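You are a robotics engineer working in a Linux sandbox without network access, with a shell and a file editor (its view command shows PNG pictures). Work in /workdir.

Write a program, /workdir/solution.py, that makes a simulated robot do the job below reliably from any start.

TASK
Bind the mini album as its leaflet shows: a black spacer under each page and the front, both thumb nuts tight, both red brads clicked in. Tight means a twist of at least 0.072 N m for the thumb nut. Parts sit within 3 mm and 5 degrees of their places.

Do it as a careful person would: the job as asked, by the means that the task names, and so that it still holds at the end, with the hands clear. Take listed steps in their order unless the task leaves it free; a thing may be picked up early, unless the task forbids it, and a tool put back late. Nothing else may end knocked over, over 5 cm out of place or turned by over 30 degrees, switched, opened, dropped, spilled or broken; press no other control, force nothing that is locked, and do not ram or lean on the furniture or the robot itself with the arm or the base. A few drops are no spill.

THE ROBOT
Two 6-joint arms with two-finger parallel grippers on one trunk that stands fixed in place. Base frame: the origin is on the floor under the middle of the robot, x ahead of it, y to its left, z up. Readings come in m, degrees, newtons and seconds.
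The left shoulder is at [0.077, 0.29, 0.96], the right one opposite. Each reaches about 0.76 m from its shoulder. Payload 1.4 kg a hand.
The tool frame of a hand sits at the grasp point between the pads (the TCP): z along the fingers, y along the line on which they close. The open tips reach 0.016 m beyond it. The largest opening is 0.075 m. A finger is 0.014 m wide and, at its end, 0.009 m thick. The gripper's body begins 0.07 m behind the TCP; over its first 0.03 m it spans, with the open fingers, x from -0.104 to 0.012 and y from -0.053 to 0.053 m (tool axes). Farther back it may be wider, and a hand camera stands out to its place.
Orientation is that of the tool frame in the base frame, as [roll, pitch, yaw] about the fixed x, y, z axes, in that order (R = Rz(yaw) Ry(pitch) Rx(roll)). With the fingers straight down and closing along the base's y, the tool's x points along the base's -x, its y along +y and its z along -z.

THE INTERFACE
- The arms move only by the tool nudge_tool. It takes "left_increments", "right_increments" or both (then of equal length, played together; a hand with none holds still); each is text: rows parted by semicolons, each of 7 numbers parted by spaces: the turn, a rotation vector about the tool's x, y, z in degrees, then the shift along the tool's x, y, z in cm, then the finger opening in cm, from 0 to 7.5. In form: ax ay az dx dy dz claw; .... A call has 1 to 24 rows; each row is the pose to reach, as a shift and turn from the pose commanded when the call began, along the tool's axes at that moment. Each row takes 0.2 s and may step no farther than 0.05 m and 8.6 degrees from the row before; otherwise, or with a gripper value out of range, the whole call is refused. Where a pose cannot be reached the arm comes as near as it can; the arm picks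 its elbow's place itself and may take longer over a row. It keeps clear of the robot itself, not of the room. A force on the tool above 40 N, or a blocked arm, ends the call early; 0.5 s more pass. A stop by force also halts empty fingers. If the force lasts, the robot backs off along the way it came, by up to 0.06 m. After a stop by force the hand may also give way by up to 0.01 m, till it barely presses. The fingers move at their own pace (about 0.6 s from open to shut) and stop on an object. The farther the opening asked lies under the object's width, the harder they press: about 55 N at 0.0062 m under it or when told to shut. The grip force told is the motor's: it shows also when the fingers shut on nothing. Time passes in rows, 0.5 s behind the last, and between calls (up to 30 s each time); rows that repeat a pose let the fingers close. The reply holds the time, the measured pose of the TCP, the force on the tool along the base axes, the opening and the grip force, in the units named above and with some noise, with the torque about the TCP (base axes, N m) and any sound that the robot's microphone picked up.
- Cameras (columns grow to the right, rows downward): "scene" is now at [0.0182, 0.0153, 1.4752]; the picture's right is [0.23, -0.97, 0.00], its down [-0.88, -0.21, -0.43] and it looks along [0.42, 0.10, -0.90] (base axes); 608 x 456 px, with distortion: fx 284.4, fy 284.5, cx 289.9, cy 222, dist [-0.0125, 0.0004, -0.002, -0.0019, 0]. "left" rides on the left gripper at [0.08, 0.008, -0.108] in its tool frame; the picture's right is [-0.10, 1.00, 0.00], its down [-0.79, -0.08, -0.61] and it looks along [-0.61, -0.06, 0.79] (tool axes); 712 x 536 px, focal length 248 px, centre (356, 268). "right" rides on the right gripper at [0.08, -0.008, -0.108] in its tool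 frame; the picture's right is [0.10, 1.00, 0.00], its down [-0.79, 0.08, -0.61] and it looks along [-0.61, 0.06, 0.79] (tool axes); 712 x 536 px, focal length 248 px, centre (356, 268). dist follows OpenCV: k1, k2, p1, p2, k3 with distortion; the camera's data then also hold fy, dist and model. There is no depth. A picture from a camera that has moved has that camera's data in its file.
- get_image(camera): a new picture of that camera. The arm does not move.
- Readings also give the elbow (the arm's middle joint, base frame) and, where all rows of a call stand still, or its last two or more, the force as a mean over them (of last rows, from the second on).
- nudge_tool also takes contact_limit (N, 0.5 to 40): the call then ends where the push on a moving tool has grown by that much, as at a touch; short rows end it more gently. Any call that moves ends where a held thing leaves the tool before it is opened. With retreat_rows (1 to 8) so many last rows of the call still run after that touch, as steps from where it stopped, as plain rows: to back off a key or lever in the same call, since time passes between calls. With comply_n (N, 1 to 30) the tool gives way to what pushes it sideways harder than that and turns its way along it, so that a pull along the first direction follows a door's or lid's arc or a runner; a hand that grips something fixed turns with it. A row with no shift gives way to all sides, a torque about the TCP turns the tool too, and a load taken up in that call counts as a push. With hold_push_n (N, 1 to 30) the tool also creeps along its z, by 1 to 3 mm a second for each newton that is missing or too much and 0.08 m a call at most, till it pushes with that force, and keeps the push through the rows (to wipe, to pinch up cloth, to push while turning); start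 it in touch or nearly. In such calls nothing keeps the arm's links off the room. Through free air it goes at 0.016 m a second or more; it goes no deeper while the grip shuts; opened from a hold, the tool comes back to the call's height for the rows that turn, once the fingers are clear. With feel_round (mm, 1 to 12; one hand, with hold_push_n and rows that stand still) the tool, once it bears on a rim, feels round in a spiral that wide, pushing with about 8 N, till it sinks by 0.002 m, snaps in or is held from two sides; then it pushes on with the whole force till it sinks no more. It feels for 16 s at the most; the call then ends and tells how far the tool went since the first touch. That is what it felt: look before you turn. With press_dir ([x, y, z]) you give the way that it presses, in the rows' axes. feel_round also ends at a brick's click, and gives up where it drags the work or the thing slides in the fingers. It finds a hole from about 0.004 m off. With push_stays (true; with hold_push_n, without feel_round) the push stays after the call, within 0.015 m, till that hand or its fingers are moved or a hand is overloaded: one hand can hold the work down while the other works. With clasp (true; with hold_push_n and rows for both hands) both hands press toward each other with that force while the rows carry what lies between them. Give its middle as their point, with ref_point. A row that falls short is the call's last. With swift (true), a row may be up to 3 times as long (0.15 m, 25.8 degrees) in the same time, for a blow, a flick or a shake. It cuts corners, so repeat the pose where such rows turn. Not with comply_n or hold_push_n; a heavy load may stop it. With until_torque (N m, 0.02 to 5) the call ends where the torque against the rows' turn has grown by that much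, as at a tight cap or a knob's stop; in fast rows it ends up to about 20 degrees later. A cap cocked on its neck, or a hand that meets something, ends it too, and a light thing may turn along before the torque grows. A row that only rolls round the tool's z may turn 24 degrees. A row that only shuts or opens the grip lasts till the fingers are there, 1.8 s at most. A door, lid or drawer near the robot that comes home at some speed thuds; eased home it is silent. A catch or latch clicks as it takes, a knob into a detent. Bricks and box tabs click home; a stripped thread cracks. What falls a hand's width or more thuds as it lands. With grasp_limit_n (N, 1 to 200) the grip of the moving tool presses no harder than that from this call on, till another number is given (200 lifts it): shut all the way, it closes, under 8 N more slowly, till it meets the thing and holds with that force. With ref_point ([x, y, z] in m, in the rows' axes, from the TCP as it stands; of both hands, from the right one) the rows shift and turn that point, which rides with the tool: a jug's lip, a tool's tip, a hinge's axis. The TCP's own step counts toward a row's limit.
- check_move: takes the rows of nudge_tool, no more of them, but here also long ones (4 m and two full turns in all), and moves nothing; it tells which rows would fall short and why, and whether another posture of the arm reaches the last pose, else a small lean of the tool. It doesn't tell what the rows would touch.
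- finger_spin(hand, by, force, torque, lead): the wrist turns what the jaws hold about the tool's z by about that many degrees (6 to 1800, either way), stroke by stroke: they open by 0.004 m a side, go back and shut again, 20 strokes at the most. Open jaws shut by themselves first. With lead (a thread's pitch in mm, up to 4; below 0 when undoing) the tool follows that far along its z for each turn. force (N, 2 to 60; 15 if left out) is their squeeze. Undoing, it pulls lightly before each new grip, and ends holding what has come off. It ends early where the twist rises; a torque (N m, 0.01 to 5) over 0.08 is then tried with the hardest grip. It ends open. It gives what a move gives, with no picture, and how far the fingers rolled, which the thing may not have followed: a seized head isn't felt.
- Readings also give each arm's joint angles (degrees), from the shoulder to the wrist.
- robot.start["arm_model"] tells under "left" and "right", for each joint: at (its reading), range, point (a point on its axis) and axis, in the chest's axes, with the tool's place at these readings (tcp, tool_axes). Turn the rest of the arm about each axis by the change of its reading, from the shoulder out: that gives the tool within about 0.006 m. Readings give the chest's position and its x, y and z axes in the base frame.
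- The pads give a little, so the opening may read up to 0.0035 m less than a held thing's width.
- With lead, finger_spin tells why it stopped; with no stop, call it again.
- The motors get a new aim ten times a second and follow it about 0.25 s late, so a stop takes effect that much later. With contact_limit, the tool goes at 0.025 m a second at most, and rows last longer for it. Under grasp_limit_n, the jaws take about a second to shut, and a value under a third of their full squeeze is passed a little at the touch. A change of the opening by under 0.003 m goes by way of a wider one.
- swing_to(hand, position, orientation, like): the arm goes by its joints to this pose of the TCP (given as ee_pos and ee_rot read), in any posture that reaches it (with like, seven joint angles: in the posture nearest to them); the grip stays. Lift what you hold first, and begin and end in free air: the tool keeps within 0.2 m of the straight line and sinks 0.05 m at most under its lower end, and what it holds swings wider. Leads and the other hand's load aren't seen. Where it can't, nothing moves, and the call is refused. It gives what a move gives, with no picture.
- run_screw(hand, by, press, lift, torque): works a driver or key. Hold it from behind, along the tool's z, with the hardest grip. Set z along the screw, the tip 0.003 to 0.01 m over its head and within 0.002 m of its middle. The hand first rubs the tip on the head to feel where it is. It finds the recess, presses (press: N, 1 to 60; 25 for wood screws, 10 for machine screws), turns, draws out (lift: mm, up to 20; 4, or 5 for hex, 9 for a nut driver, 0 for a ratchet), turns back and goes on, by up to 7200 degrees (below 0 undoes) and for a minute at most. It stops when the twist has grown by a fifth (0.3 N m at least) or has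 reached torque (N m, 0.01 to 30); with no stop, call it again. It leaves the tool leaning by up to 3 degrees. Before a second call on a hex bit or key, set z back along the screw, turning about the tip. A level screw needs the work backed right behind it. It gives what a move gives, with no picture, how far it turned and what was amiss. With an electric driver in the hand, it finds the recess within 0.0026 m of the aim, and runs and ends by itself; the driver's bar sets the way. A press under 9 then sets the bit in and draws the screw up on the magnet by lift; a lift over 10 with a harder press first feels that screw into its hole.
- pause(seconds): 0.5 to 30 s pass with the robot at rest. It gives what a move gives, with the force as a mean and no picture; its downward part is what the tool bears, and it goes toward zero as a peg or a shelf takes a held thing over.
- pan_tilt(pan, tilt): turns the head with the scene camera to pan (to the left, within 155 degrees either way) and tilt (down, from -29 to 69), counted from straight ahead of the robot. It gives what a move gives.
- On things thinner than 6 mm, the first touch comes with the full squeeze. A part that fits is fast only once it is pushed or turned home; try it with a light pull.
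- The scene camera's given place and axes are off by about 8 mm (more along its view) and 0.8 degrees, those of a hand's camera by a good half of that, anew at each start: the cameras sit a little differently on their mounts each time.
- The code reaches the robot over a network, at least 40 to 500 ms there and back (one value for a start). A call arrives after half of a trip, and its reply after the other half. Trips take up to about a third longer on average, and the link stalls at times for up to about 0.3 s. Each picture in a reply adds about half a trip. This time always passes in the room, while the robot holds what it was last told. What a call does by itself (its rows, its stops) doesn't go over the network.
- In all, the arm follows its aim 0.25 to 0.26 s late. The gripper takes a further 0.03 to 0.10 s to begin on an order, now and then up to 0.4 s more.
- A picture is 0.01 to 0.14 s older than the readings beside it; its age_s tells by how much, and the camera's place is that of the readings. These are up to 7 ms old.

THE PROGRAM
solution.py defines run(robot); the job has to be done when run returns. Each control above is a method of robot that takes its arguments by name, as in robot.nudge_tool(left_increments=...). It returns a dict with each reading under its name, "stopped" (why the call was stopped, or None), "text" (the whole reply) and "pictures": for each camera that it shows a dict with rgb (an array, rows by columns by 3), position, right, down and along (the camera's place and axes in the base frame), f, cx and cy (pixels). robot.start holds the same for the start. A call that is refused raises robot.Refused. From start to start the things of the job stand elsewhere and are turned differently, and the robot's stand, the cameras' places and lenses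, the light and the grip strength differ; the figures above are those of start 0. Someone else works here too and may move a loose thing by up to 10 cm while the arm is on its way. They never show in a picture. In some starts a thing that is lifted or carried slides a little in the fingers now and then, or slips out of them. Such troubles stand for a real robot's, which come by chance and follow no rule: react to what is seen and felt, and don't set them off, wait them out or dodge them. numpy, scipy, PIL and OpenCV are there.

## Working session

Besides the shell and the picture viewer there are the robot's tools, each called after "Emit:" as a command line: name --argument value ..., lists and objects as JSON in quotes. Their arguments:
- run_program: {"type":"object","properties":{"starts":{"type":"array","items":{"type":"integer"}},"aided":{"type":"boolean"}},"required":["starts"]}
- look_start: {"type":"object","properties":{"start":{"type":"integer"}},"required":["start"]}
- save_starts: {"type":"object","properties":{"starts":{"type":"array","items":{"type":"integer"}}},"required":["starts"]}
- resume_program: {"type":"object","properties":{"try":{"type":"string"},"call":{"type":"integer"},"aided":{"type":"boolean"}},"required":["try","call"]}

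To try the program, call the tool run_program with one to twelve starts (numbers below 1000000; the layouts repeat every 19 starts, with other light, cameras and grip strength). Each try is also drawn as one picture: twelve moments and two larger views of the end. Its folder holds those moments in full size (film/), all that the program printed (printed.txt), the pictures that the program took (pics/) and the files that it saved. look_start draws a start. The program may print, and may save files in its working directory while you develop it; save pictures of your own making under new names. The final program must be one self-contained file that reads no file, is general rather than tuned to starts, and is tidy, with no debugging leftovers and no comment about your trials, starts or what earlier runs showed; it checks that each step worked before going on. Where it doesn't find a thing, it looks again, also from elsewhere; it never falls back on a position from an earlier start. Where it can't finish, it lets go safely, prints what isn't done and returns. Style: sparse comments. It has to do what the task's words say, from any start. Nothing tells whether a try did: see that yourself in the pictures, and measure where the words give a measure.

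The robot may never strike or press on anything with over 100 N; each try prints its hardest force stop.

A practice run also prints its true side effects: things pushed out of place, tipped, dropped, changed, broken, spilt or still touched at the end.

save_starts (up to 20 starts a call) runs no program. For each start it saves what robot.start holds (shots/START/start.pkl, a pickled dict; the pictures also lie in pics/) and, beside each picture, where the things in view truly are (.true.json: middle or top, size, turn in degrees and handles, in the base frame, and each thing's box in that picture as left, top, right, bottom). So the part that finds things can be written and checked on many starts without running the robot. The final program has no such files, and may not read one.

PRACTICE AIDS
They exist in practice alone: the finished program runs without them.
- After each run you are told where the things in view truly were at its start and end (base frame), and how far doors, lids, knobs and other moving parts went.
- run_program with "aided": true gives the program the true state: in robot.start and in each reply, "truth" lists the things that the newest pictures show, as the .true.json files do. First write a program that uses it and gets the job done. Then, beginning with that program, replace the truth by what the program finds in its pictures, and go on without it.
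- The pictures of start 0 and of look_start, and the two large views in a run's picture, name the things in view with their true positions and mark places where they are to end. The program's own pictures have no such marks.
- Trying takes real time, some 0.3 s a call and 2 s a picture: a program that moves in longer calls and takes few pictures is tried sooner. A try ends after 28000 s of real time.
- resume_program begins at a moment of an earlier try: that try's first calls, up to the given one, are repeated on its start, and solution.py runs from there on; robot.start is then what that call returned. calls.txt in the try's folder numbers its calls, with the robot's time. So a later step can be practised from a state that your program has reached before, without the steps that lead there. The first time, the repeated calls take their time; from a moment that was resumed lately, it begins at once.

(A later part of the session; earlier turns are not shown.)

```bash
cd /workdir && cat src/d_task.py | sed -n 1,400p
```

```text
# ---------------------------------------------------------------- the job

PAGES = ('blue', 'red', 'cream', 'green')       # the leaflet's order, from the back up
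BITE = 4.5 * MM                                 # how far the fingertips reach below a sheet's top face
EMPTY, ON_EDGE = 1 * MM, 5 * MM                 # openings below which the fingers hold nothing, or a sheet by its faces
SHOULDER = 7 * MM                               # where a post widens, from its tip
PROBES = np.array([(0, 0), (0, 0), (0, 0), (-2.5, 0), (2.5, 0), (0, -1.5), (0, 1.5), (-1.5, 0), (1.5, 0)]) * MM
GOOD = .72                                      # share of an outline that has to be found
THREAD = 6 * 360 * DEG                          # how far a nut turns from where it takes hold
TIGHT = .155                                    # N m at the wrist, of which about .06 is friction
REACH = 103 * DEG                               # how far the wrist rolls either way on a nut


def lowest(hand):
    return apply(hand, np.array(box(-6, 6, 0, 0, TIP, TIP)) * MM)[:, 2].min()


def grip_pose(ahead, heading, tilt, height):
    """The hand in a thing's frame, its fingertips so far ahead of the middle and reaching down to a height."""
    hand = hand_pose((0, 0, 0), heading, tilt)
    tips = apply(hand, (0, 0, TIP * MM))
    return moved(hand, (ahead * np.cos(heading) - tips[0], ahead * np.sin(heading) - tips[1], height - lowest(hand)))


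class Part:
    def __init__(self, name, shapes, width, height):
        self.name, self.shapes, self.breadth = name, shapes, width
        self.height = height * MM               # of its frame over the table, as it is laid out
        self.T = self.home = self.fell = None
        self.barred, self.missed, self.refuted = [], [], []
        self.hold(width)

    def hold(self, width, room=18, middle=(0, 0, 0)):
        """Sets where the fingers take it, and by how much wider they open."""
        self.width, self.opening, self.middle = width * MM, min((width + room) * MM, OPEN), np.array(middle) * MM


class Sheet(Part):
    """A flat part that goes on the posts."""

    def __init__(self, name, shapes, width, thickness):
        super().__init__(name, shapes, width, 13 + thickness)
        self.thickness = thickness * MM
        self.strip = name == 'spacer'
        self.top = (0, PANEL_Y, PANEL) if name in PAGES else (0, 0, 0)
        self.holes = np.array([(s * HOLE_X, 0 if self.strip else HOLE_Y, -thickness) for s in (-1, 1)]) * MM

    def hangs_over(self, goal):
        return norm(apply(inv(goal) @ self.T, self.holes)[:, :2] - self.holes[:, :2], axis=1).max() < 5 * MM

    def lies_at(self, goal):
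        gap = apply(inv(goal) @ self.T, self.holes)[:, 2].max() + self.thickness
        return gap < (3.2 if self.name == 'front' else 4.5) * MM

    def grips(self, _):
        """Ways to hold it clear of the rails it lies on, each with its cost."""
        tilts = (15, 20, 25, 30, 35) if self.strip else (-28, -22, -15, -10, 0, 10, 15, 20, 25, 30)
        offsets = (0, -22, 22, -40, 40) if self.strip else (0, -12, 12) + ((-24, 24) if self.middle.any() else (-48, 48, 55))
        for heading, tilt, offset in product((0, np.pi), tilts, offsets):
            cost = abs(tilt - 10) * .4 + abs(offset) * (1.5 if self.strip else .4) + 8 * (offset > 20) + 35 * (tilt < -15)
            yield cost, moved(grip_pose(offset * MM, heading, tilt * DEG, -BITE), self.middle)


class Knob(Part):
    """A nut or a brad; its frame is in the middle of the face that it stands on."""

    def __init__(self, name, shapes, width, height, place, clear):
        super().__init__(name, shapes, width, height)
        self.place, self.clear = np.array(place) * MM, clear * MM
        self.doubt, self.upright, self.arm = None, False, None
        self.turned, self.misses = 0.0, 0

    def put(self, T, across, up):
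        self.T, self.doubt = level(T[:3, 3], 0), np.diag([across, across, up]) ** 2

    def grips(self, bearing):
        for tilt in (0,) if self.upright else (0, 15, 20, 25, 30, 35, 40, 44, 47, 50, 52):
            for aside in (REACH / DEG - 4,) if self.upright else (0, -20, 20):
                ahead = 3 * MM if tilt else 0
                yield tilt * .5 + abs(aside) * .1, grip_pose(ahead, bearing + aside * DEG, tilt * DEG, self.clear)


class Job:
    def __init__(self, robot):
        self.robot = robot
        self.arms = [Arm(robot, 'right'), Arm(robot, 'left')]
        self.album = self.table = self.block = None
        self.height, self.shaken = 0.0, False
        self.todo, self.done, self.vacant = [], [], []
        for name in PAGES + ('front',):
            shapes, thickness = (front_model(), COVER) if name == 'front' else (page_model(name), CARD)
            self.todo += [Sheet('spacer', spacer_model(), 16, STRIP), Sheet(name, shapes, 2 * HALF_WIDTH, thickness)]
        self.todo += [Knob('nut', nut_model(), 18, 0, (s * HOLE_X, HOLE_Y), 3) for s in (-1, 1)]
        self.todo += [Knob('brad', brad_model(), 14.4, BLOCK, (s * BRAD_X, BRAD_Y), 2.2) for s in (-1, 1)]

    def left(self, name):
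        return [part for part in self.todo if part.name == name]

    def seat(self, part):
        """A part's place on the album as it now stands."""
        if isinstance(part, Knob):
            return pose((*part.place, self.height))
        return pose((0, HOLE_Y * MM - part.holes[0, 1], self.height + part.thickness))

    def capped(self):
        return sum(part.name == 'nut' and part.arm is not None for part in self.done + self.todo)

    def album_model(self):
        sheets = [part for part in self.done if isinstance(part, Sheet)]
        knobs = [part for part in self.done if isinstance(part, Knob)]
        holder, *back = back_model()
        closed = len(sheets) == 2 * len(PAGES) + 2
        model = [holder._replace(weight=.5 if closed else 1), *back]
        if len(sheets) > 2:
            model[1:] = [s._replace(side=0) for s in back]
        for sheet in sheets[:-2]:
            model += placed([sheet.shapes[0]._replace(side=0)], sheet.seat)
        for sheet in sheets[-2:]:
            model += placed(sheet.shapes, sheet.seat, 1 if sheet.name == 'front' else .2)
        model += posts(self.height / MM)[self.capped():]
        return model + [s for knob in knobs for s in placed(knob.shapes, knob.seat, .5)]

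    # ------------------------------------------------------------ getting about

    def travel(self, arm, target, within=4 * MM):
        safe = self.album[2, 3] + (68 + 12 * (self.height > 28 * MM)) * MM
        if apart(arm.tool(), target) > 30 * MM or norm(turn_of(inv(arm.tool()) @ target)) > 15 * DEG:
            arm.rise(safe)
            high = arm.drawn_in(above(target, max(safe - target[2, 3], 0)))
            arm.go(target if arm.solve(high) is None else high, 12 * MM)
        if arm.miss(target) > within:
            arm.go(target, within)

    def hover(self, arm, spot, heading, tilt):
        """Takes up a viewpoint, or the nearest one that the arm reaches."""
        inward = np.r_[arm.points[0, :2] - spot[:2], 0]
        poses = (hand_pose(spot + share * inward, heading, tilt) for share in np.arange(0, .4, .03))
        target = next((T for T in poses if arm.ease(T) > 7), None)
        if target is not None:
            self.travel(arm, target, 12 * MM)
        return arm.look(self.table)

    def park(self, arm):
        if not arm.parked:
            if self.album is not None:
                arm.rise(self.album[2, 3] + 110 * MM)
            aside = arm.chest @ hand_pose((.25, .37 if arm.side == 'left' else -.37, .04), 0)
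            arm.go(arm.actual(arm.solve(aside, model=arm.nominal)), 20 * MM)
            arm.parked = True

    def use(self, arm):
        for other in self.arms:
            if other is not arm:
                self.park(other)
        arm.parked = False

    def fouls(self, part, hand):
        """Whether an open finger would come down on a post."""
        column = np.array([(s * HOLE_X, HOLE_Y, z) for s in (-1, 1) for z in np.linspace(0, POST, 10)]) * MM
        x, y, z = apply(inv(hand) @ self.album, column).T
        up = TIP * MM - z
        beside = (abs(y) > part.width / 2 - 3 * MM) & (abs(y) < part.opening / 2 + 8 * MM + .2 * up)
        return np.any(beside & (up > -2 * MM) & (x < 12 * MM) & (x > -12 * MM - .8 * up))

    def hemmed(self, part, hand):
        """Whether the album leaves the fingers no room beside a fallen sheet."""
        if part.fell is None or isinstance(part, Knob):
            return False
        sides = np.outer((-1, 1), (part.width / 2 / MM + 1, part.opening / 2 / MM + 3.5)).ravel()
        tips = apply(inv(self.album) @ above(hand, BITE), np.array([(x, y, TIP) for x in (-6, 0, 6) for y in sides]) * MM)
        tips[:, :2] = abs(tips[:, :2])
        corners = np.array([(78, 44.5, -2.5), (HALF_LENGTH + 1, HALF_WIDTH + 1, self.height / MM + .5)]) * MM
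        return np.any((tips[:, None] < corners).all(-1))

    def plan(self, part, start, goals):
        """The cheapest way to carry a part from start to one of the goals: cost, arm, grip and goal."""
        def ease(T):
            return min(arm.ease(above(T @ grip, h), part.opening) for h in (0, 55 * MM))

        best = None
        options = [(cost + 6 * arm.parked + 12 * sum(apart(start @ grip, T) < 10 * MM for T in part.missed), arm, grip)
                   for arm in self.arms for cost, grip in part.grips(arm.bearing(start))]
        for cost, arm, grip in sorted(options, key=lambda option: option[0]):
            if best and cost + 4 > best[0]:
                break
            barred = any(arm is other and np.allclose(start @ grip, T, atol=.03) for other, T in part.barred)
            first = -1 if barred or self.fouls(part, start @ grip) or self.hemmed(part, start @ grip) else ease(start)
            if first < 3:
                continue
            for goal in goals:
                room = min(first, ease(goal))
                if room > 3 and (best is None or cost + 200 / room < best[0]):
                    best = cost + 200 / room, arm, grip, goal
        return best

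    # ------------------------------------------------------------ finding things

    def overview(self):
        for arm in self.arms:
            self.park(arm)
        picture = self.robot.get_image(camera='scene')['pictures']['scene']
        view = View(picture, camera_of(picture))
        view.hide([shape(box(0, PLATE_EDGE / MM, -400, 400, PLATE_TOP / MM, PLATE_TOP / MM), 'black')], self.arms[0].chest, 3)
        for arm in self.arms:
            view.hide([shape(box(-110, 110, -70, 70, -250, 20), 'black')], arm.tool())
        return view

    def find_album(self):
        middle = self.arms[0].chest[:3, 3] + (.42, 0, -.2)
        for pan in (None, 0, -25, 25):
            if pan is not None:
                self.robot.pan_tilt(pan=pan, tilt=62)
            view = self.overview().balance(middle, .25)
            starts = [search(view, back_model(), middle + (0, 0, z), .22, ALL_ROUND[::2], step=3 * MM)[0][1] for z in (-.04, 0, .04)]
            found = best_of(fit(view, back_model(), T @ flip, spread(15, 30, .3, 5), (5, 4, 3, 3, 2, 1.5))
                            for T in starts for flip in FLIPS)
            if found.score > .5:
                self.album = level(found.T[:3, 3], yaw_of(found.T))
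                self.table = self.album[2, 3] - HOLDER_DEPTH * MM
                view.balance(self.album[:3, 3], .25)
                for name in ('front',) + PAGES + ('spacer', 'brad', 'nut'):
                    self.survey(view, name, self.album[:2, 3], .45, .05)
                return
        raise Trouble('the album is not in view')

    def survey(self, view, name, middle, radius, least, on_album=False):
        """Looks for the missing parts of a name in a view, on the table or else on the album."""
        missing = [part for part in self.left(name) if part.T is None]
        if not missing:
            return
        if not on_album:
            view.hide(self.album_model(), self.album)
        for part in self.todo:
            if part.T is not None and not part.name == name == 'brad':
                view.hide(part.shapes[:1], part.T)
        shapes, count = (block_model(len(self.left(name))), 1) if name == 'brad' else (missing[0].shapes, len(missing))
        height = self.album[2, 3] + self.height + PANEL * MM if on_album else self.table + missing[0].height
        places = spot(view, shapes, np.r_[middle, height], radius, count + 3, not on_album)
        places = [(merit * .4 ** sum(apart(T, R) < 35 * MM for R in missing[0].refuted), T) for merit, T in places]
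        places = sorted(places, key=lambda place: -place[0])[:count]
        places = [T for merit, T in places if merit > max(least, .4 * places[0][0])]
        if name == 'brad' and places:
            self.set_block(places[0], 8 * MM)
        for part, T in zip(missing * (name != 'brad'), sorted(places, key=lambda T: -T[0, 3])):
            if isinstance(part, Knob):
                part.put(T, 10 * MM, 3 * MM)
            else:
                part.T = part.home = level(T[:3, 3], yaw_of(T))

    def set_block(self, T, doubt):
        """Places the brads' block, and with it the brads: the nearer one first."""
        self.block = level(T[:3, 3], yaw_of(T))
        brads = self.left('brad')
        places = [self.block @ pose((x * MM, 0, 0)) for x in (-BLOCK_X, BLOCK_X)[:len(brads)]]
        for brad, place in zip(brads, sorted(places, key=lambda T: norm(T[:2, 3] - self.arms[0].points[0, :2]))):
            brad.put(place, doubt, doubt / 2)

    def scan(self, part, middle, radius, on_album=False):
        """Looks for a missing part round a place, with the camera of the nearer hand if it gets there."""
        if part.T is not None:
            return
        for arm in sorted(self.arms, key=lambda arm: norm(middle - arm.points[0, :2])):
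            bearing = arm.bearing(level((*middle, 0), 0))
            room = np.clip((norm(middle - arm.points[0, :2]) - .26) / .09, -.5, 1)
            place = np.r_[middle - .09 * room * np.array([np.cos(bearing), np.sin(bearing)]), self.table + .16]
            try:
                self.use(arm)
                arm.claw = OPEN
                view = self.hover(arm, place, bearing, 25 * DEG * max(room, 0))
            except Trouble as trouble:
                print(trouble)
                continue
            self.survey(view, part.name, middle, radius, .15, on_album)
            return

    def find_fallen(self, sheet, turn):
        """Looks steeply down on the place where a sheet fell, and on those round it."""
        others = [part.T for part in self.left(sheet.name) if part.T is not None]
        for shift in np.array([(0, 0), (-70, 0), (0, 80), (0, -80), (70, 0)]) * MM:
            middle = level((*sheet.fell + shift, self.table + 18 * MM), 0)
            arm = min(self.arms, key=lambda arm: norm(middle[:2, 3] - arm.points[0, :2]))
            self.use(arm)
            arm.claw = OPEN
            view = self.hover(arm, middle[:3, 3] + (0, 0, .1), arm.bearing(middle) + turn, 0)
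            for T in find_aslant(view, sheet.shapes, middle[:3, 3], .1):
                x, y, z = apply(inv(self.album), T[:3, 3]) / MM
                floor = self.height / MM - 1 if abs(x) < HALF_LENGTH and abs(y) < 38 else -HOLDER_DEPTH - 6
                lies = lean_of(T) < 45 * DEG and floor < z < POST + 12
                if lies and all(apart(T, other) > 14 * MM for other in others):
                    sheet.T = T
                    return

    def find(self, part, attempt):
        """Looks for a missing part where it fell or lay, on the album, and then all over the table."""
        album = self.album[:2, 3]
        if part.fell is not None and isinstance(part, Sheet):
            return self.find_fallen(part, (0, 0, 35, -35)[attempt % 4] * DEG)
        if part.fell is not None:
            self.scan(part, part.fell, .14)
            if norm(part.fell - album) < .15 and part.name == 'nut':
                self.scan(part, album, .09, True)
        for middle in np.linspace(part.refuted[-1][:2, 3], album, 3) if part.refuted else ():
            self.scan(part, middle, .14)
        if part.T is None and len(part.refuted) < 4:
            self.survey(self.overview().balance(self.album[:3, 3], .25), part.name, album, .42, .05)
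        for shift in ((.2, -.1), (0, -.2), (.1, .1), (-.1, .15), (-.05, .28), (-.13, -.1)):
            self.scan(part, album + shift, .16)

    def lose(self, part):
        part.refuted.append(part.T)
        part.T = None

    # ------------------------------------------------------------ measuring

    def calibrate(self, arm):
        """Views of the album from several sides tell the arm's errors."""
        def match(view, flip, shift):
            found = measure(view, self.album_model(), moved(self.album @ flip, shift), 50 * MM)
            for lift in (18, -18, 36, -36):
                if found.score < GOOD + .1:
                    guess = moved(self.album @ flip, shift + (0, 0, lift * MM))
                    found = best_of([found, measure(view, self.album_model(), guess, 50 * MM)])
            return settle(view, self.album_model(), found)

        self.use(arm)
        arm.claw = OPEN
        bearing = arm.bearing(self.album)
        views = []
        for ahead, aside, height, turn, tilt in ((0, 0, 120, 0, 0), (-20, 40, 90, 75, 15), (60, 0, 95, 0, 25),
                                                 (-20, -40, 90, -75, 15), (-40, 0, 85, 0, 0)):
            place = apply(level(self.album[:3, 3], bearing), np.array([ahead, aside, height]) * MM)
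            views.append(self.hover(arm, place, bearing + turn * DEG, tilt * DEG))
        flips = FLIPS[:1] if any(a.calibrated for a in self.arms) else FLIPS
        first = best_of(match(views[0], flip, np.zeros(3)) for flip in flips)
        shift = (first.T - self.album)[:3, 3] * (first.score > GOOD)
        if first.score > GOOD + .15:
            flips = [flip for flip in flips if abs(wrap(yaw_of(first.T) - yaw_of(self.album @ flip))) < 90 * DEG]
        trials = [[match(view, flip, shift) for view in views] for flip in flips]
        side = int(np.argmax([sum(f.score for f in fits) for fits in trials]))
        good = [(view, found) for view, found in zip(views, trials[side]) if found.score > GOOD]
        if len(good) < 3 or not arm.seat_camera(views):
            return
        self.album = self.album @ flips[side]
        for view, found in good:
            arm.forget(0)
            arm.learn(view, found, self.album)
        arm.calibrated, arm.grey = True, np.median([view.grey for view in views], axis=0)

    def sight_album(self, arm, view):
        model = self.album_model()
        found = settle(view, model, fit(view, model, self.album, spread(3, 3, .3, .4), (7, 5, 4, 3, 2, 1.5)))
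        if found.score < GOOD and found.seen > 200:
            found = best_of([found, settle(view, model, measure(view, model, self.album, 15 * MM, 4))])
        good = found.score > GOOD - .1 and (found.seen > 200 or norm((found.T - self.album)[:3, 3]) < 4 * MM)
        if good:
            arm.learn(view, found, self.album)
        return good

    def recognise(self, view, shapes, guess, tries):
        """The true pose of a long part near the guess, sought within growing radii, turns and other heights."""
        for radius, turn, lift in tries:
            flips = FLIPS if radius else FLIPS[:1]
            found = best_of(measure(view, shapes, above(guess @ flip, lift * MM), radius * MM, turn) for flip in flips)
            if found.score > GOOD and found.seen > 80 and agreement(view, shapes, found.T) > .6:
                return settle(view, shapes, found).T
        return None

    def sight(self, arm, sheet, tries):
        view = arm.look(self.table)
        if self.height and apart(sheet.T, self.album) > 70 * MM:
            view.hide(self.album_model(), self.album)
        found = self.recognise(view, sheet.shapes, sheet.T, tries)
        if found is not None:
            flipped = sheet.strip and abs(wrap(yaw_of(found) - yaw_of(sheet.T))) > 90 * DEG
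            sheet.T = found @ HALF_TURN if flipped else found
            if not face_up(view, sheet.shapes, found):
                raise Trouble('the %s lies face down' % sheet.name)
        return found is not None

    def sight_held(self, arm, part):
        """Measures how the part sits in the fingers, and gives the view with the part masked."""
        view = arm.look(self.table)
        if abs(arm.width - part.width) > 5 * MM:
            raise Trouble('the %s is not in the fingers' % part.name)
        guess = arm.tool() @ arm.held
        if isinstance(part, Knob):
            sunk, _ = lock_on(view, part.shapes, guess, upward(-7 * MM, 3 * MM))
            found = fit(view, part.shapes, sunk, spread(.1, 1, .3, .1), (3, 2, 1.5))
            slip = found.T[2, 3] - guess[2, 3]
            if abs(slip) > MM:
                arm.held = inv(arm.tool()) @ above(guess, slip)
        else:
            found = measure(view, part.shapes, guess)
            for x, angle in ((0, 6), (0, -6), (6, 0), (-6, 0), (0, 14), (0, -14), (12, 0), (-12, 0)):
                if found.score < GOOD + .05:
                    found = best_of([found, measure(view, part.shapes, guess @ pose((x * MM, 0, 0), (0, angle * DEG, 0)))])
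            as_expected = np.all(abs(twist(inv(guess) @ found.T)) < spread(4, 4, 4, 4))
            if found.score < GOOD - (.25 if as_expected else .1):
```

```bash
cd /workdir && cat src/d_task.py | sed -n 400,722p; echo ------; cat x5.py; echo -----; cat x6.py; echo -----; cat x7.py
```

```text
            if found.score < GOOD - (.25 if as_expected else .1):
                raise Trouble('the %s is not seen in the fingers' % part.name)
            arm.held = inv(arm.tool()) @ found.T
        view.hide(part.shapes, found.T)
        return view

    def check(self, arm, part):
        return self.sight_album(arm, self.sight_held(arm, part))

    # ------------------------------------------------------------ handling

    def reach(self, arm, target, across, below, over):
        def there():
            off = (arm.tool() - target)[:3, 3]
            return norm(off[:2]) < across and -below < off[2] < over

        arm.go(target, tries=8, until=there)
        arm.relax()

    def seize(self, arm, part, target=None):
        """Shuts the fingers on a part, anew if the hand has crept up or down from its target meanwhile."""
        wary = isinstance(part, Sheet) and target is None       # a poor grip, shut all the way, would turn a sheet over
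        for again in range(4):
            if again:
                arm.grip(part.opening)
                self.reach(arm, target, 1.5 * MM, MM, MM)
            arm.grip(part.width - 5.5 * MM if wary else 0, 50)
            if wary and abs(arm.width - part.width) < 4 * MM:
                arm.grip(0)
            if part.name == 'spacer' and EMPTY < arm.width < ON_EDGE:
                arm.held = inv(arm.tool()) @ part.T
                raise Trouble('the spacer has turned on edge')
            if abs(arm.width - part.width) > 4 * MM:
                arm.grip(part.opening)
                return False
            if target is None or abs((arm.tool() - target)[2, 3]) < 2.2 * MM:
                break
        arm.held = inv(arm.tool()) @ part.T
        arm.held[1, 3] -= apply(arm.held, part.middle)[1]
        return True

    def lift(self, arm):
        arm.go(above(arm.tool(), 12 * MM), tries=1, pace=8 * MM)

    def let_go(self, arm, part):
        if part.name != 'nut' or part.arm is None:
            arm.relax()
        arm.grip(arm.width + 10.4 * MM)
        arm.held = None
        arm.go(above(arm.tool(), 25 * MM), tries=1, pace=12 * MM)

    def lay_down(self, arm, part, goal):
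        self.travel(arm, arm.drawn_in(above(goal @ inv(arm.held), 12 * MM)))
        with suppress(Trouble):
            self.sight_held(arm, part)
        hand = arm.drawn_in(goal @ inv(arm.held))
        self.reach(arm, hand, 2 * MM, 2 * MM, MM)
        part.T = hand @ arm.held
        self.let_go(arm, part)

    def topple(self, arm, sheet):
        """Lets go of a sheet that has turned on edge in the fingers, over the rails and so far aslant that it falls flat."""
        poses = (sheet.home @ flip @ pose(turn=(lean * DEG, 0, 0)) for flip in FLIPS for lean in (-30, 30))
        hand = arm.drawn_in(max((above(T @ inv(arm.held), 7 * MM) for T in poses), key=arm.ease))
        self.travel(arm, arm.drawn_in(above(hand, 12 * MM)))
        self.reach(arm, hand, 2 * MM, 2 * MM, 2 * MM)
        self.let_go(arm, sheet)
        sheet.T, sheet.fell = None, sheet.home[:2, 3]

    def feel(self, arm, contact, attempt, swing, force, ease_off=True):
        """One try at feeling a thing in; each attempt sways in another way."""
        sway = self.album[:3, :2].T[::1 if attempt % 2 else -1] * swing * (1, .7, 1.25)[attempt % 3]
        arm.feel(contact, sway, force, attempt * np.array([2.4, 3.9]), ease_off)

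    # ------------------------------------------------------------ the sheets

    def approach(self, arm, sheet, grip):
        """Brings the open fingers close over a sheet; False if it does not lie as it was thought to."""
        self.use(arm)
        arm.claw = sheet.opening
        self.travel(arm, arm.drawn_in(above(sheet.T @ grip, 45 * MM)))
        before = sheet.T
        tries = ((22, 12, 0), (0, 0, 0), (22, 12, -14), (22, 12, 18), (130, 90, 0), (130, 90, -14))
        if not self.sight(arm, sheet, tries[:6 if sheet.fell is None else 4]):
            sheet.barred += [(arm, sheet.T @ grip)] * (sheet.fell is not None)
            self.lose(sheet)
            return False
        hand = sheet.T @ grip
        if apart(before, sheet.T) > 30 * MM or abs(wrap(yaw_of(before) - yaw_of(sheet.T))) > 15 * DEG:
            return False
        if arm.ease(hand, sheet.opening) < 1 or sheet.fell is not None and (
                self.hanging(sheet) or self.fouls(sheet, hand) or self.hemmed(sheet, hand)):
            return False
        arm.go(above(hand, 14 * MM), 2 * MM, tries=2)
        before = sheet.T
        return self.sight(arm, sheet, ((0, 0, 0), (12, 8, 0))) and apart(before, sheet.T) < 8 * MM

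    def touch_down(self, arm, sheet, hand):
        """Lowers the fingertips beside a sheet until they meet what it lies on."""
        self.reach(arm, above(hand, BITE), 2 * MM, 2 * MM, 2 * MM)
        if (arm.tool() - hand)[2, 3] > BITE + 5 * MM:
            raise Trouble('something is in the way of the fingers')
        arm.press(above(hand, BITE - max(sheet.thickness, sheet.middle[2])), 1.5)

    def take(self, arm, sheet, grip):
        try:
            if not self.approach(arm, sheet, grip):
                return False
            hand, low = sheet.T @ grip, sheet.T[2, 3] < self.table + 8 * MM or sheet.fell is not None
            sheet.missed.append(hand)
            if low:
                self.touch_down(arm, sheet, hand)
            else:
                self.reach(arm, hand, 2.5 * MM, 1.5 * MM, MM)
            if self.seize(arm, sheet, None if low else hand):
                sheet.missed = []
            return not sheet.missed
        except Trouble:
            sheet.barred.append((arm, sheet.T @ grip))
            if arm.reply['stopped']:
                self.lose(sheet)
            raise

    def drag(self, sheet):
        """Draws a sheet a little way along, with the fingertips on top of it."""
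        at_album = np.all(abs(apply(inv(self.album), sheet.T[:3, 3])[:2]) < (.115, .075))
        shift = ((sheet.home if at_album else self.album) - sheet.T)[:3, 3] * (1, 1, 0)
        shift *= 24 * MM / norm(shift)
        sheet.hold(0, 4, sheet.top)
        way = self.plan(sheet, sheet.T, [moved(sheet.T, shift)])
        if way is None:
            self.lose(sheet)
            raise Trouble('the %s lies out of reach' % sheet.name)
        _, arm, grip, _ = way
        if self.approach(arm, sheet, grip):
            top = above(sheet.T @ grip, BITE)
            self.reach(arm, above(top, 3 * MM), 2 * MM, 2 * MM, 2 * MM)
            arm.play(between(arm.tool(), top, 6) + between(top, moved(top, shift), 16), np.minimum(np.arange(22) * .6, 3.5))
            arm.relax()
            self.lift(arm)
            sheet.T, sheet.fell, sheet.missed = None, sheet.T[:2, 3], []

    def bring_home(self, sheet):
        """Lays a fallen sheet back on the rails. A page is best taken by its raised picture, which needs no room."""
        holds = [(PANEL_WIDTH, 9, sheet.top)] * (sheet.name in PAGES) + [(sheet.breadth, 9)]
        spare = [T for T in self.vacant if not sheet.strip]
        for hold, places in product(holds[len(sheet.missed) // 2:], ([sheet.home], spare)):
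            sheet.hold(*hold)
            way = self.plan(sheet, sheet.T, [T @ flip for T in places for flip in FLIPS])
            if way:
                _, arm, grip, goal = way
                if self.take(arm, sheet, grip):
                    sheet.T, sheet.fell = goal, None
                    self.lift(arm)
                    self.lay_down(arm, sheet, goal)
                return
        self.drag(sheet)

    def hole_offsets(self, arm, sheet):
        """From the posts' tips to the underside of the holes."""
        holes = apply(inv(self.album) @ arm.tool() @ arm.held, sheet.holes)
        return holes[np.argsort(holes[:, 0])] - np.array([(s * HOLE_X, HOLE_Y, POST) for s in (-1, 1)]) * MM

    def thread(self, arm, sheet, goal):
        """Lowers a sheet over the posts' tips, past their shoulders and down to the stack."""
        def hand(depth, aside=(0, 0)):
            return moved(goal, self.album[:3, :3] @ (*aside, POST * MM - self.height - depth)) @ inv(arm.held)

        if not sheet.hangs_over(goal):
            self.travel(arm, hand(-14 * MM, (0, (-12 if sheet.strip else -22) * MM)))
            self.check(arm, sheet)
            arm.go(hand(-4 * MM), tries=1, pace=15 * MM)
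        self.check(arm, sheet)
        floor = self.album[2, 3] + self.height + (PANEL * MM if sheet.strip else 0) + 1.2 * MM
        trim, along = np.zeros((2, 2))
        force, deepest, stalled = 2.2, -1.0, 0
        for attempt in range(30):
            off = self.hole_offsets(arm, sheet)
            depth, aside = -off[:, 2].mean(), off[:, :2].mean(0)
            on_tips = depth < .8 * MM
            bottom = min(POST * MM - self.height, lowest(hand(0)) - floor)
            stalled += 1
            if depth > 2.5 * MM and abs(off[:, :2]).max() < 4.5 * MM:
                sheet.T = arm.tool() @ arm.held
            if depth > deepest + 2 * MM:
                force, deepest, stalled = 2.2, depth, 0
            elif arm.reply[arm.side + '_wrist_force'][2] < 4:
                force = min(force + .7, 4 if on_tips else 6)
            yielding = aside - aside.clip(-2 * MM, 2 * MM)
            if abs(off[:, :2] * (on_tips, 1)).max() > 4.5 * MM and off[:, 2].min() < MM:
                arm.go(above(arm.tool(), 5 * MM - off[:, 2].min()), tries=1, pace=8 * MM)
                deepest = -1.0
            elif on_tips and stalled > 11:
                raise Trouble('the %s does not find the posts' % sheet.name)
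            elif on_tips:
                trim = np.clip(trim - .4 * (aside - along) * (attempt > 0 and depth > -3 * MM), -2 * MM, 2 * MM)
                along = np.array([(0, 0, 0, -2.5, 0, 2.5)[stalled % 6] * MM, 0])
                self.feel(arm, hand(-MM, trim + along), attempt, 2.5 * MM, force)
            elif stalled > (4 if depth > min(bottom - 4 * MM, SHOULDER + 6 * MM) else len(PROBES) - 1):
                break
            elif depth < min(SHOULDER + 2.3 * MM, bottom):
                sink = np.clip(SHOULDER, depth, depth + 4 * MM) if stalled < 2 else depth - MM
                contact = hand(sink, yielding + PROBES[stalled])
                self.feel(arm, contact, attempt, 2.5 * MM, force, depth < SHOULDER + MM)
            elif depth < bottom - 2.5 * MM:
                arm.press(hand(bottom, yielding), force - 2.2, 10)
            else:
                break
            self.check(arm, sheet)
        else:
            raise Trouble('the %s does not go down the posts' % sheet.name)
        self.let_go(arm, sheet)

    def seated(self, arm, sheet, goal):
        """Sees whether a sheet that was let go lies in its place."""
        view = arm.look(self.table)
        found = fit(view, sheet.shapes, goal, spread(1, 3, 2, .5), (8, 6, 4, 3, 2, 1.5))
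        for lift, angle in ((6, 0), (4, 5), (4, -5), (14, 0), (POST - SHOULDER / MM - self.height / MM, 0)):
            if found.score < GOOD + .1:
                guess = above(goal, lift * MM) @ pose(turn=(0, angle * DEG, 0))
                other = fit(view, sheet.shapes, guess, spread(1, 5, 3, .5), (8, 6, 4, 3, 2, 1.5))
                found = other if other.score > found.score + .08 else found
        relative = inv(view.camera) @ found.T
        view.hide(sheet.shapes, found.T)
        self.sight_album(arm, view)
        sheet.T = view.camera @ relative
        return found.score < GOOD or sheet.lies_at(goal)

    def seats(self, sheet):
        seat = self.album @ self.seat(sheet)
        return [seat, seat @ HALF_TURN] if sheet.strip else [seat]

    def hanging(self, sheet):
        return [goal for goal in self.seats(sheet) if sheet.hangs_over(goal)]

    def route(self, sheet):
        """The way to the posts, or else to a place on the rails from which there is a good one; and which of the two."""
        way = self.plan(sheet, sheet.T, self.hanging(sheet) or self.seats(sheet))
        if way is None or way[0] > 50 and not self.hanging(sheet):
            stops = [T @ flip for T in self.vacant if .05 < apart(T, sheet.T) < .15 for flip in FLIPS]
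            onward = [self.plan(sheet, T, self.seats(sheet)) for T in stops]
            detour = self.plan(sheet, sheet.T, [T for T, then in zip(stops, onward) if then and then[0] < 50])
            if detour:
                return detour, False
        if way is None:
            self.lose(sheet)
            raise Trouble('the %s lies out of reach' % sheet.name)
        return way, True

    def bind(self, sheet):
        hanging = self.hanging(sheet)
        if hanging and sheet.lies_at(hanging[0]):
            return True
        if sheet.fell is not None and not hanging and (apart(sheet.T, sheet.home) > 15 * MM or lean_of(sheet.T) > 5 * DEG):
            self.bring_home(sheet)
            return False
        sheet.fell = None
        sheet.hold(sheet.breadth)
        (_, arm, grip, goal), direct = self.route(sheet)
        if not self.take(arm, sheet, grip):
            return False
        if not hanging:
            sheet.home = sheet.T
            self.vacant += [sheet.T] * (direct and not sheet.strip)
            self.lift(arm)
        if not direct:
            self.lay_down(arm, sheet, goal)
            return False
        self.thread(arm, sheet, goal)
        return self.seated(arm, sheet, goal)

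    # ------------------------------------------------------------ the back in its holder

    def find_back(self, arm, turn):
        """The pose of the back with all that lies on it, measured apart from the holder; None if that fails."""
        holder, *stack = self.album_model()
        top = pose((0, 0, self.height))
        stack = placed(stack, inv(top))
        bearing = arm.bearing(self.album) + turn
        arm.claw = OPEN
        view = self.hover(arm, apply(level(self.album[:3, 3], bearing), (25 * MM, 0, 95 * MM + self.height)), bearing, 0)
        found = best_of(measure(view, stack, self.album @ top, radius * MM, 24) for radius in (0, 12, 35))
        found = settle(view, stack, found)
        relative = inv(view.camera) @ found.T @ inv(top)
        view.hide(stack, found.T)
        base = settle(view, [holder], measure(view, [holder], self.album))
        if min(found.score, base.score) < GOOD:
            return None
        arm.learn(view, base, self.album)
        return view.camera @ relative

    def shift_back(self, arm, back, goal, attempt):
        """Lifts the back a little by one of its posts, and feels it in at the goal."""
        point = np.array([HOLE_X * (-1) ** attempt, HOLE_Y, max(self.height / MM + 4, POST - 18)]) * MM
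        heading = arm.bearing(self.album) - yaw_of(self.album)
        here, there = (level(apply(T, point), yaw_of(T)) @ grip_pose(0, heading, 0, 0) for T in (back, goal))
        arm.claw = 20 * MM
        self.travel(arm, above(here, 24 * MM))
        self.reach(arm, here, 1.5 * MM, 1.5 * MM, 1.5 * MM)
        arm.grip(0, 25)
        if arm.width > 1.5 * MM:
            there = there @ pose((inv(here) @ arm.tool())[:3, 3] * (1, 0, 1))
            arm.go(above(arm.tool(), 5 * MM), tries=1, pace=5 * MM)
            arm.go(above(there, 4 * MM), 1.5 * MM, pace=5 * MM, tries=3)
            self.feel(arm, there, attempt, 1.5 * MM, 1.5)
            arm.relax()
        arm.grip(20 * MM)
        arm.go(above(arm.tool(), 25 * MM), tries=1, pace=12 * MM)

    def true_up(self):
        """Sees to it that the back lies between the holder's corners."""
        arm = self.arms[0]
        self.use(arm)
        feet = np.array([(s * HOLE_X, HOLE_Y, 0) for s in (-1, 1)]) * MM
        for attempt, turn in enumerate((0, 0, -50, 0, 50, 0)):
            back = self.find_back(arm, turn * DEG)
            if back is None:
                continue
            aside = norm((apply(back, feet) - apply(self.album, feet))[:, :2], axis=1).max()
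            if aside < 2.8 * MM or aside + np.clip((back - self.album)[2, 3], 0, 2 * MM) < 4.4 * MM:
                break
            self.shift_back(arm, back, self.album, attempt)
        self.shaken = False
------

def _patch(job, start):
    _S['cap'] = 2600
    rng = np.random.default_rng(int(abs(start['left_ee_pos'][0]) * 1e4 + abs(start['right_ee_pos'][1]) * 1e5))
    N = 6
    picks = set(rng.choice(N, 3, replace=False).tolist())
    shove = int(rng.integers(0, N))
    order = list(job.todo)
    thread0 = job.thread
    def thread(arm, sheet, goal):
        if getattr(sheet, 'dropped', False) or order.index(sheet) not in picks: return thread0(arm, sheet, goal)
        sheet.dropped = True
        arm.rise(job.album[2, 3] + 68 * MM)
        end = moved(goal, job.album[:3, :3] @ (0, (-12 if sheet.strip else -22) * MM, 0)) @ inv(arm.held); end[2, 3] = arm.tool()[2, 3]
        k = rng.integers(5, 20); arm.go(arm.drawn_in(between(arm.tool(), end, 20)[k]), tries=1)
        arm.grip(sheet.width + 12 * MM); arm.grip(0)
        print('DROP', sheet.name, k, round(_S['t'])); _p('==== DROP', sheet.name, k)
        raise Trouble('dropped')
    job.thread = thread
    fit0 = job.fit_part
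    def fit_part(part):
        if order.index(part) >= N: raise _Cap()
        if order.index(part) == shove:
            arm = job.arms[0]; job.use(arm)
            a = rng.uniform(0, 2 * np.pi); d = rng.uniform(4, 9) * MM
            _p('==== SHOVE', d / MM, a / DEG); print('SHOVE %.0f' % (d / MM))
            job.shift_back(arm, job.album, job.album @ pose((d * np.cos(a), d * np.sin(a), 2 * MM), (0, 0, rng.uniform(-4, 4) * DEG)), int(rng.integers(2)))
            job.shaken = True
        fit0(part); print('ok', part.name, round(_S['t']))
    job.fit_part = fit_part
    _S['watch'] = ('album back',)
-----

def _patch(job, start):
    _S['cap'] = 2600
    rng = np.random.default_rng(int(abs(start['left_ee_pos'][0]) * 1e4 + abs(start['right_ee_pos'][1]) * 1e5))
    N = 10
    picks = set(rng.choice(N, 6, replace=False).tolist())
    order = list(job.todo)
    thread0 = job.thread
    def thread(arm, sheet, goal):
        if getattr(sheet, 'dropped', False) or order.index(sheet) not in picks: return thread0(arm, sheet, goal)
        sheet.dropped = True
        arm.rise(job.album[2, 3] + 68 * MM)
        end = moved(goal, job.album[:3, :3] @ (0, (-12 if sheet.strip else -22) * MM, 0)) @ inv(arm.held); end[2, 3] = arm.tool()[2, 3]
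        k = rng.integers(2, 22); arm.go(arm.drawn_in(between(arm.tool(), end, 20)[min(k, 19)]), tries=1)
        arm.grip(sheet.width + 12 * MM); arm.grip(0)
        print('DROP', sheet.name, k, round(_S['t']), end='; '); _p('==== DROP', sheet.name, k)
        raise Trouble('.')
    job.thread = thread
    fit0 = job.fit_part
    def fit_part(part):
        if order.index(part) >= N: raise _Cap()
        fit0(part)
    job.fit_part = fit_part
    _S['watch'] = ('album back',)
-----

def _patch(job, start):
    _S['cap'] = 2600
    rng = np.random.default_rng(int(abs(start['left_ee_pos'][0]) * 1e4 + abs(start['right_ee_pos'][1]) * 1e5))
    N = 7
    picks = {0, 2, 4, 6}
    order = list(job.todo)
    thread0 = job.thread
    def thread(arm, sheet, goal):
        if getattr(sheet, 'dropped', False) or order.index(sheet) not in picks: return thread0(arm, sheet, goal)
        sheet.dropped = True
        arm.rise(job.album[2, 3] + 68 * MM)
        end = moved(goal, job.album[:3, :3] @ (0, (-12 if sheet.strip else -22) * MM, 0)) @ inv(arm.held); end[2, 3] = arm.tool()[2, 3]
        k = rng.integers(12, 24); arm.go(arm.drawn_in(between(arm.tool(), end, 20)[min(k, 19)]), tries=1)
        arm.grip(sheet.width + 12 * MM); arm.grip(0)
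        print('DROP', sheet.name, k, round(_S['t']), end='; '); _p('==== DROP', sheet.name, k)
        raise Trouble('.')
    job.thread = thread
    approach0 = job.approach
    def approach(arm, sheet, grip):
        ok = approach0(arm, sheet, grip)
        if ok and sheet.fell is not None and sheet.width > .01 and lean_of(sheet.T) > 5 * DEG and not getattr(sheet, 'spoilt', False):
            sheet.spoilt = True
            roll = np.arcsin(sheet.T[2, 1]); _p('==== SPOIL', roll / DEG)
            sheet.T = sheet.T @ pose(turn=(-roll - np.sign(roll) * 8 * DEG, 0, 0))
        return ok
    job.approach = approach
    fit0 = job.fit_part
    def fit_part(part):
        if order.index(part) >= N: raise _Cap()
        fit0(part)
    job.fit_part = fit_part
    _S['watch'] = ('album back',)
```

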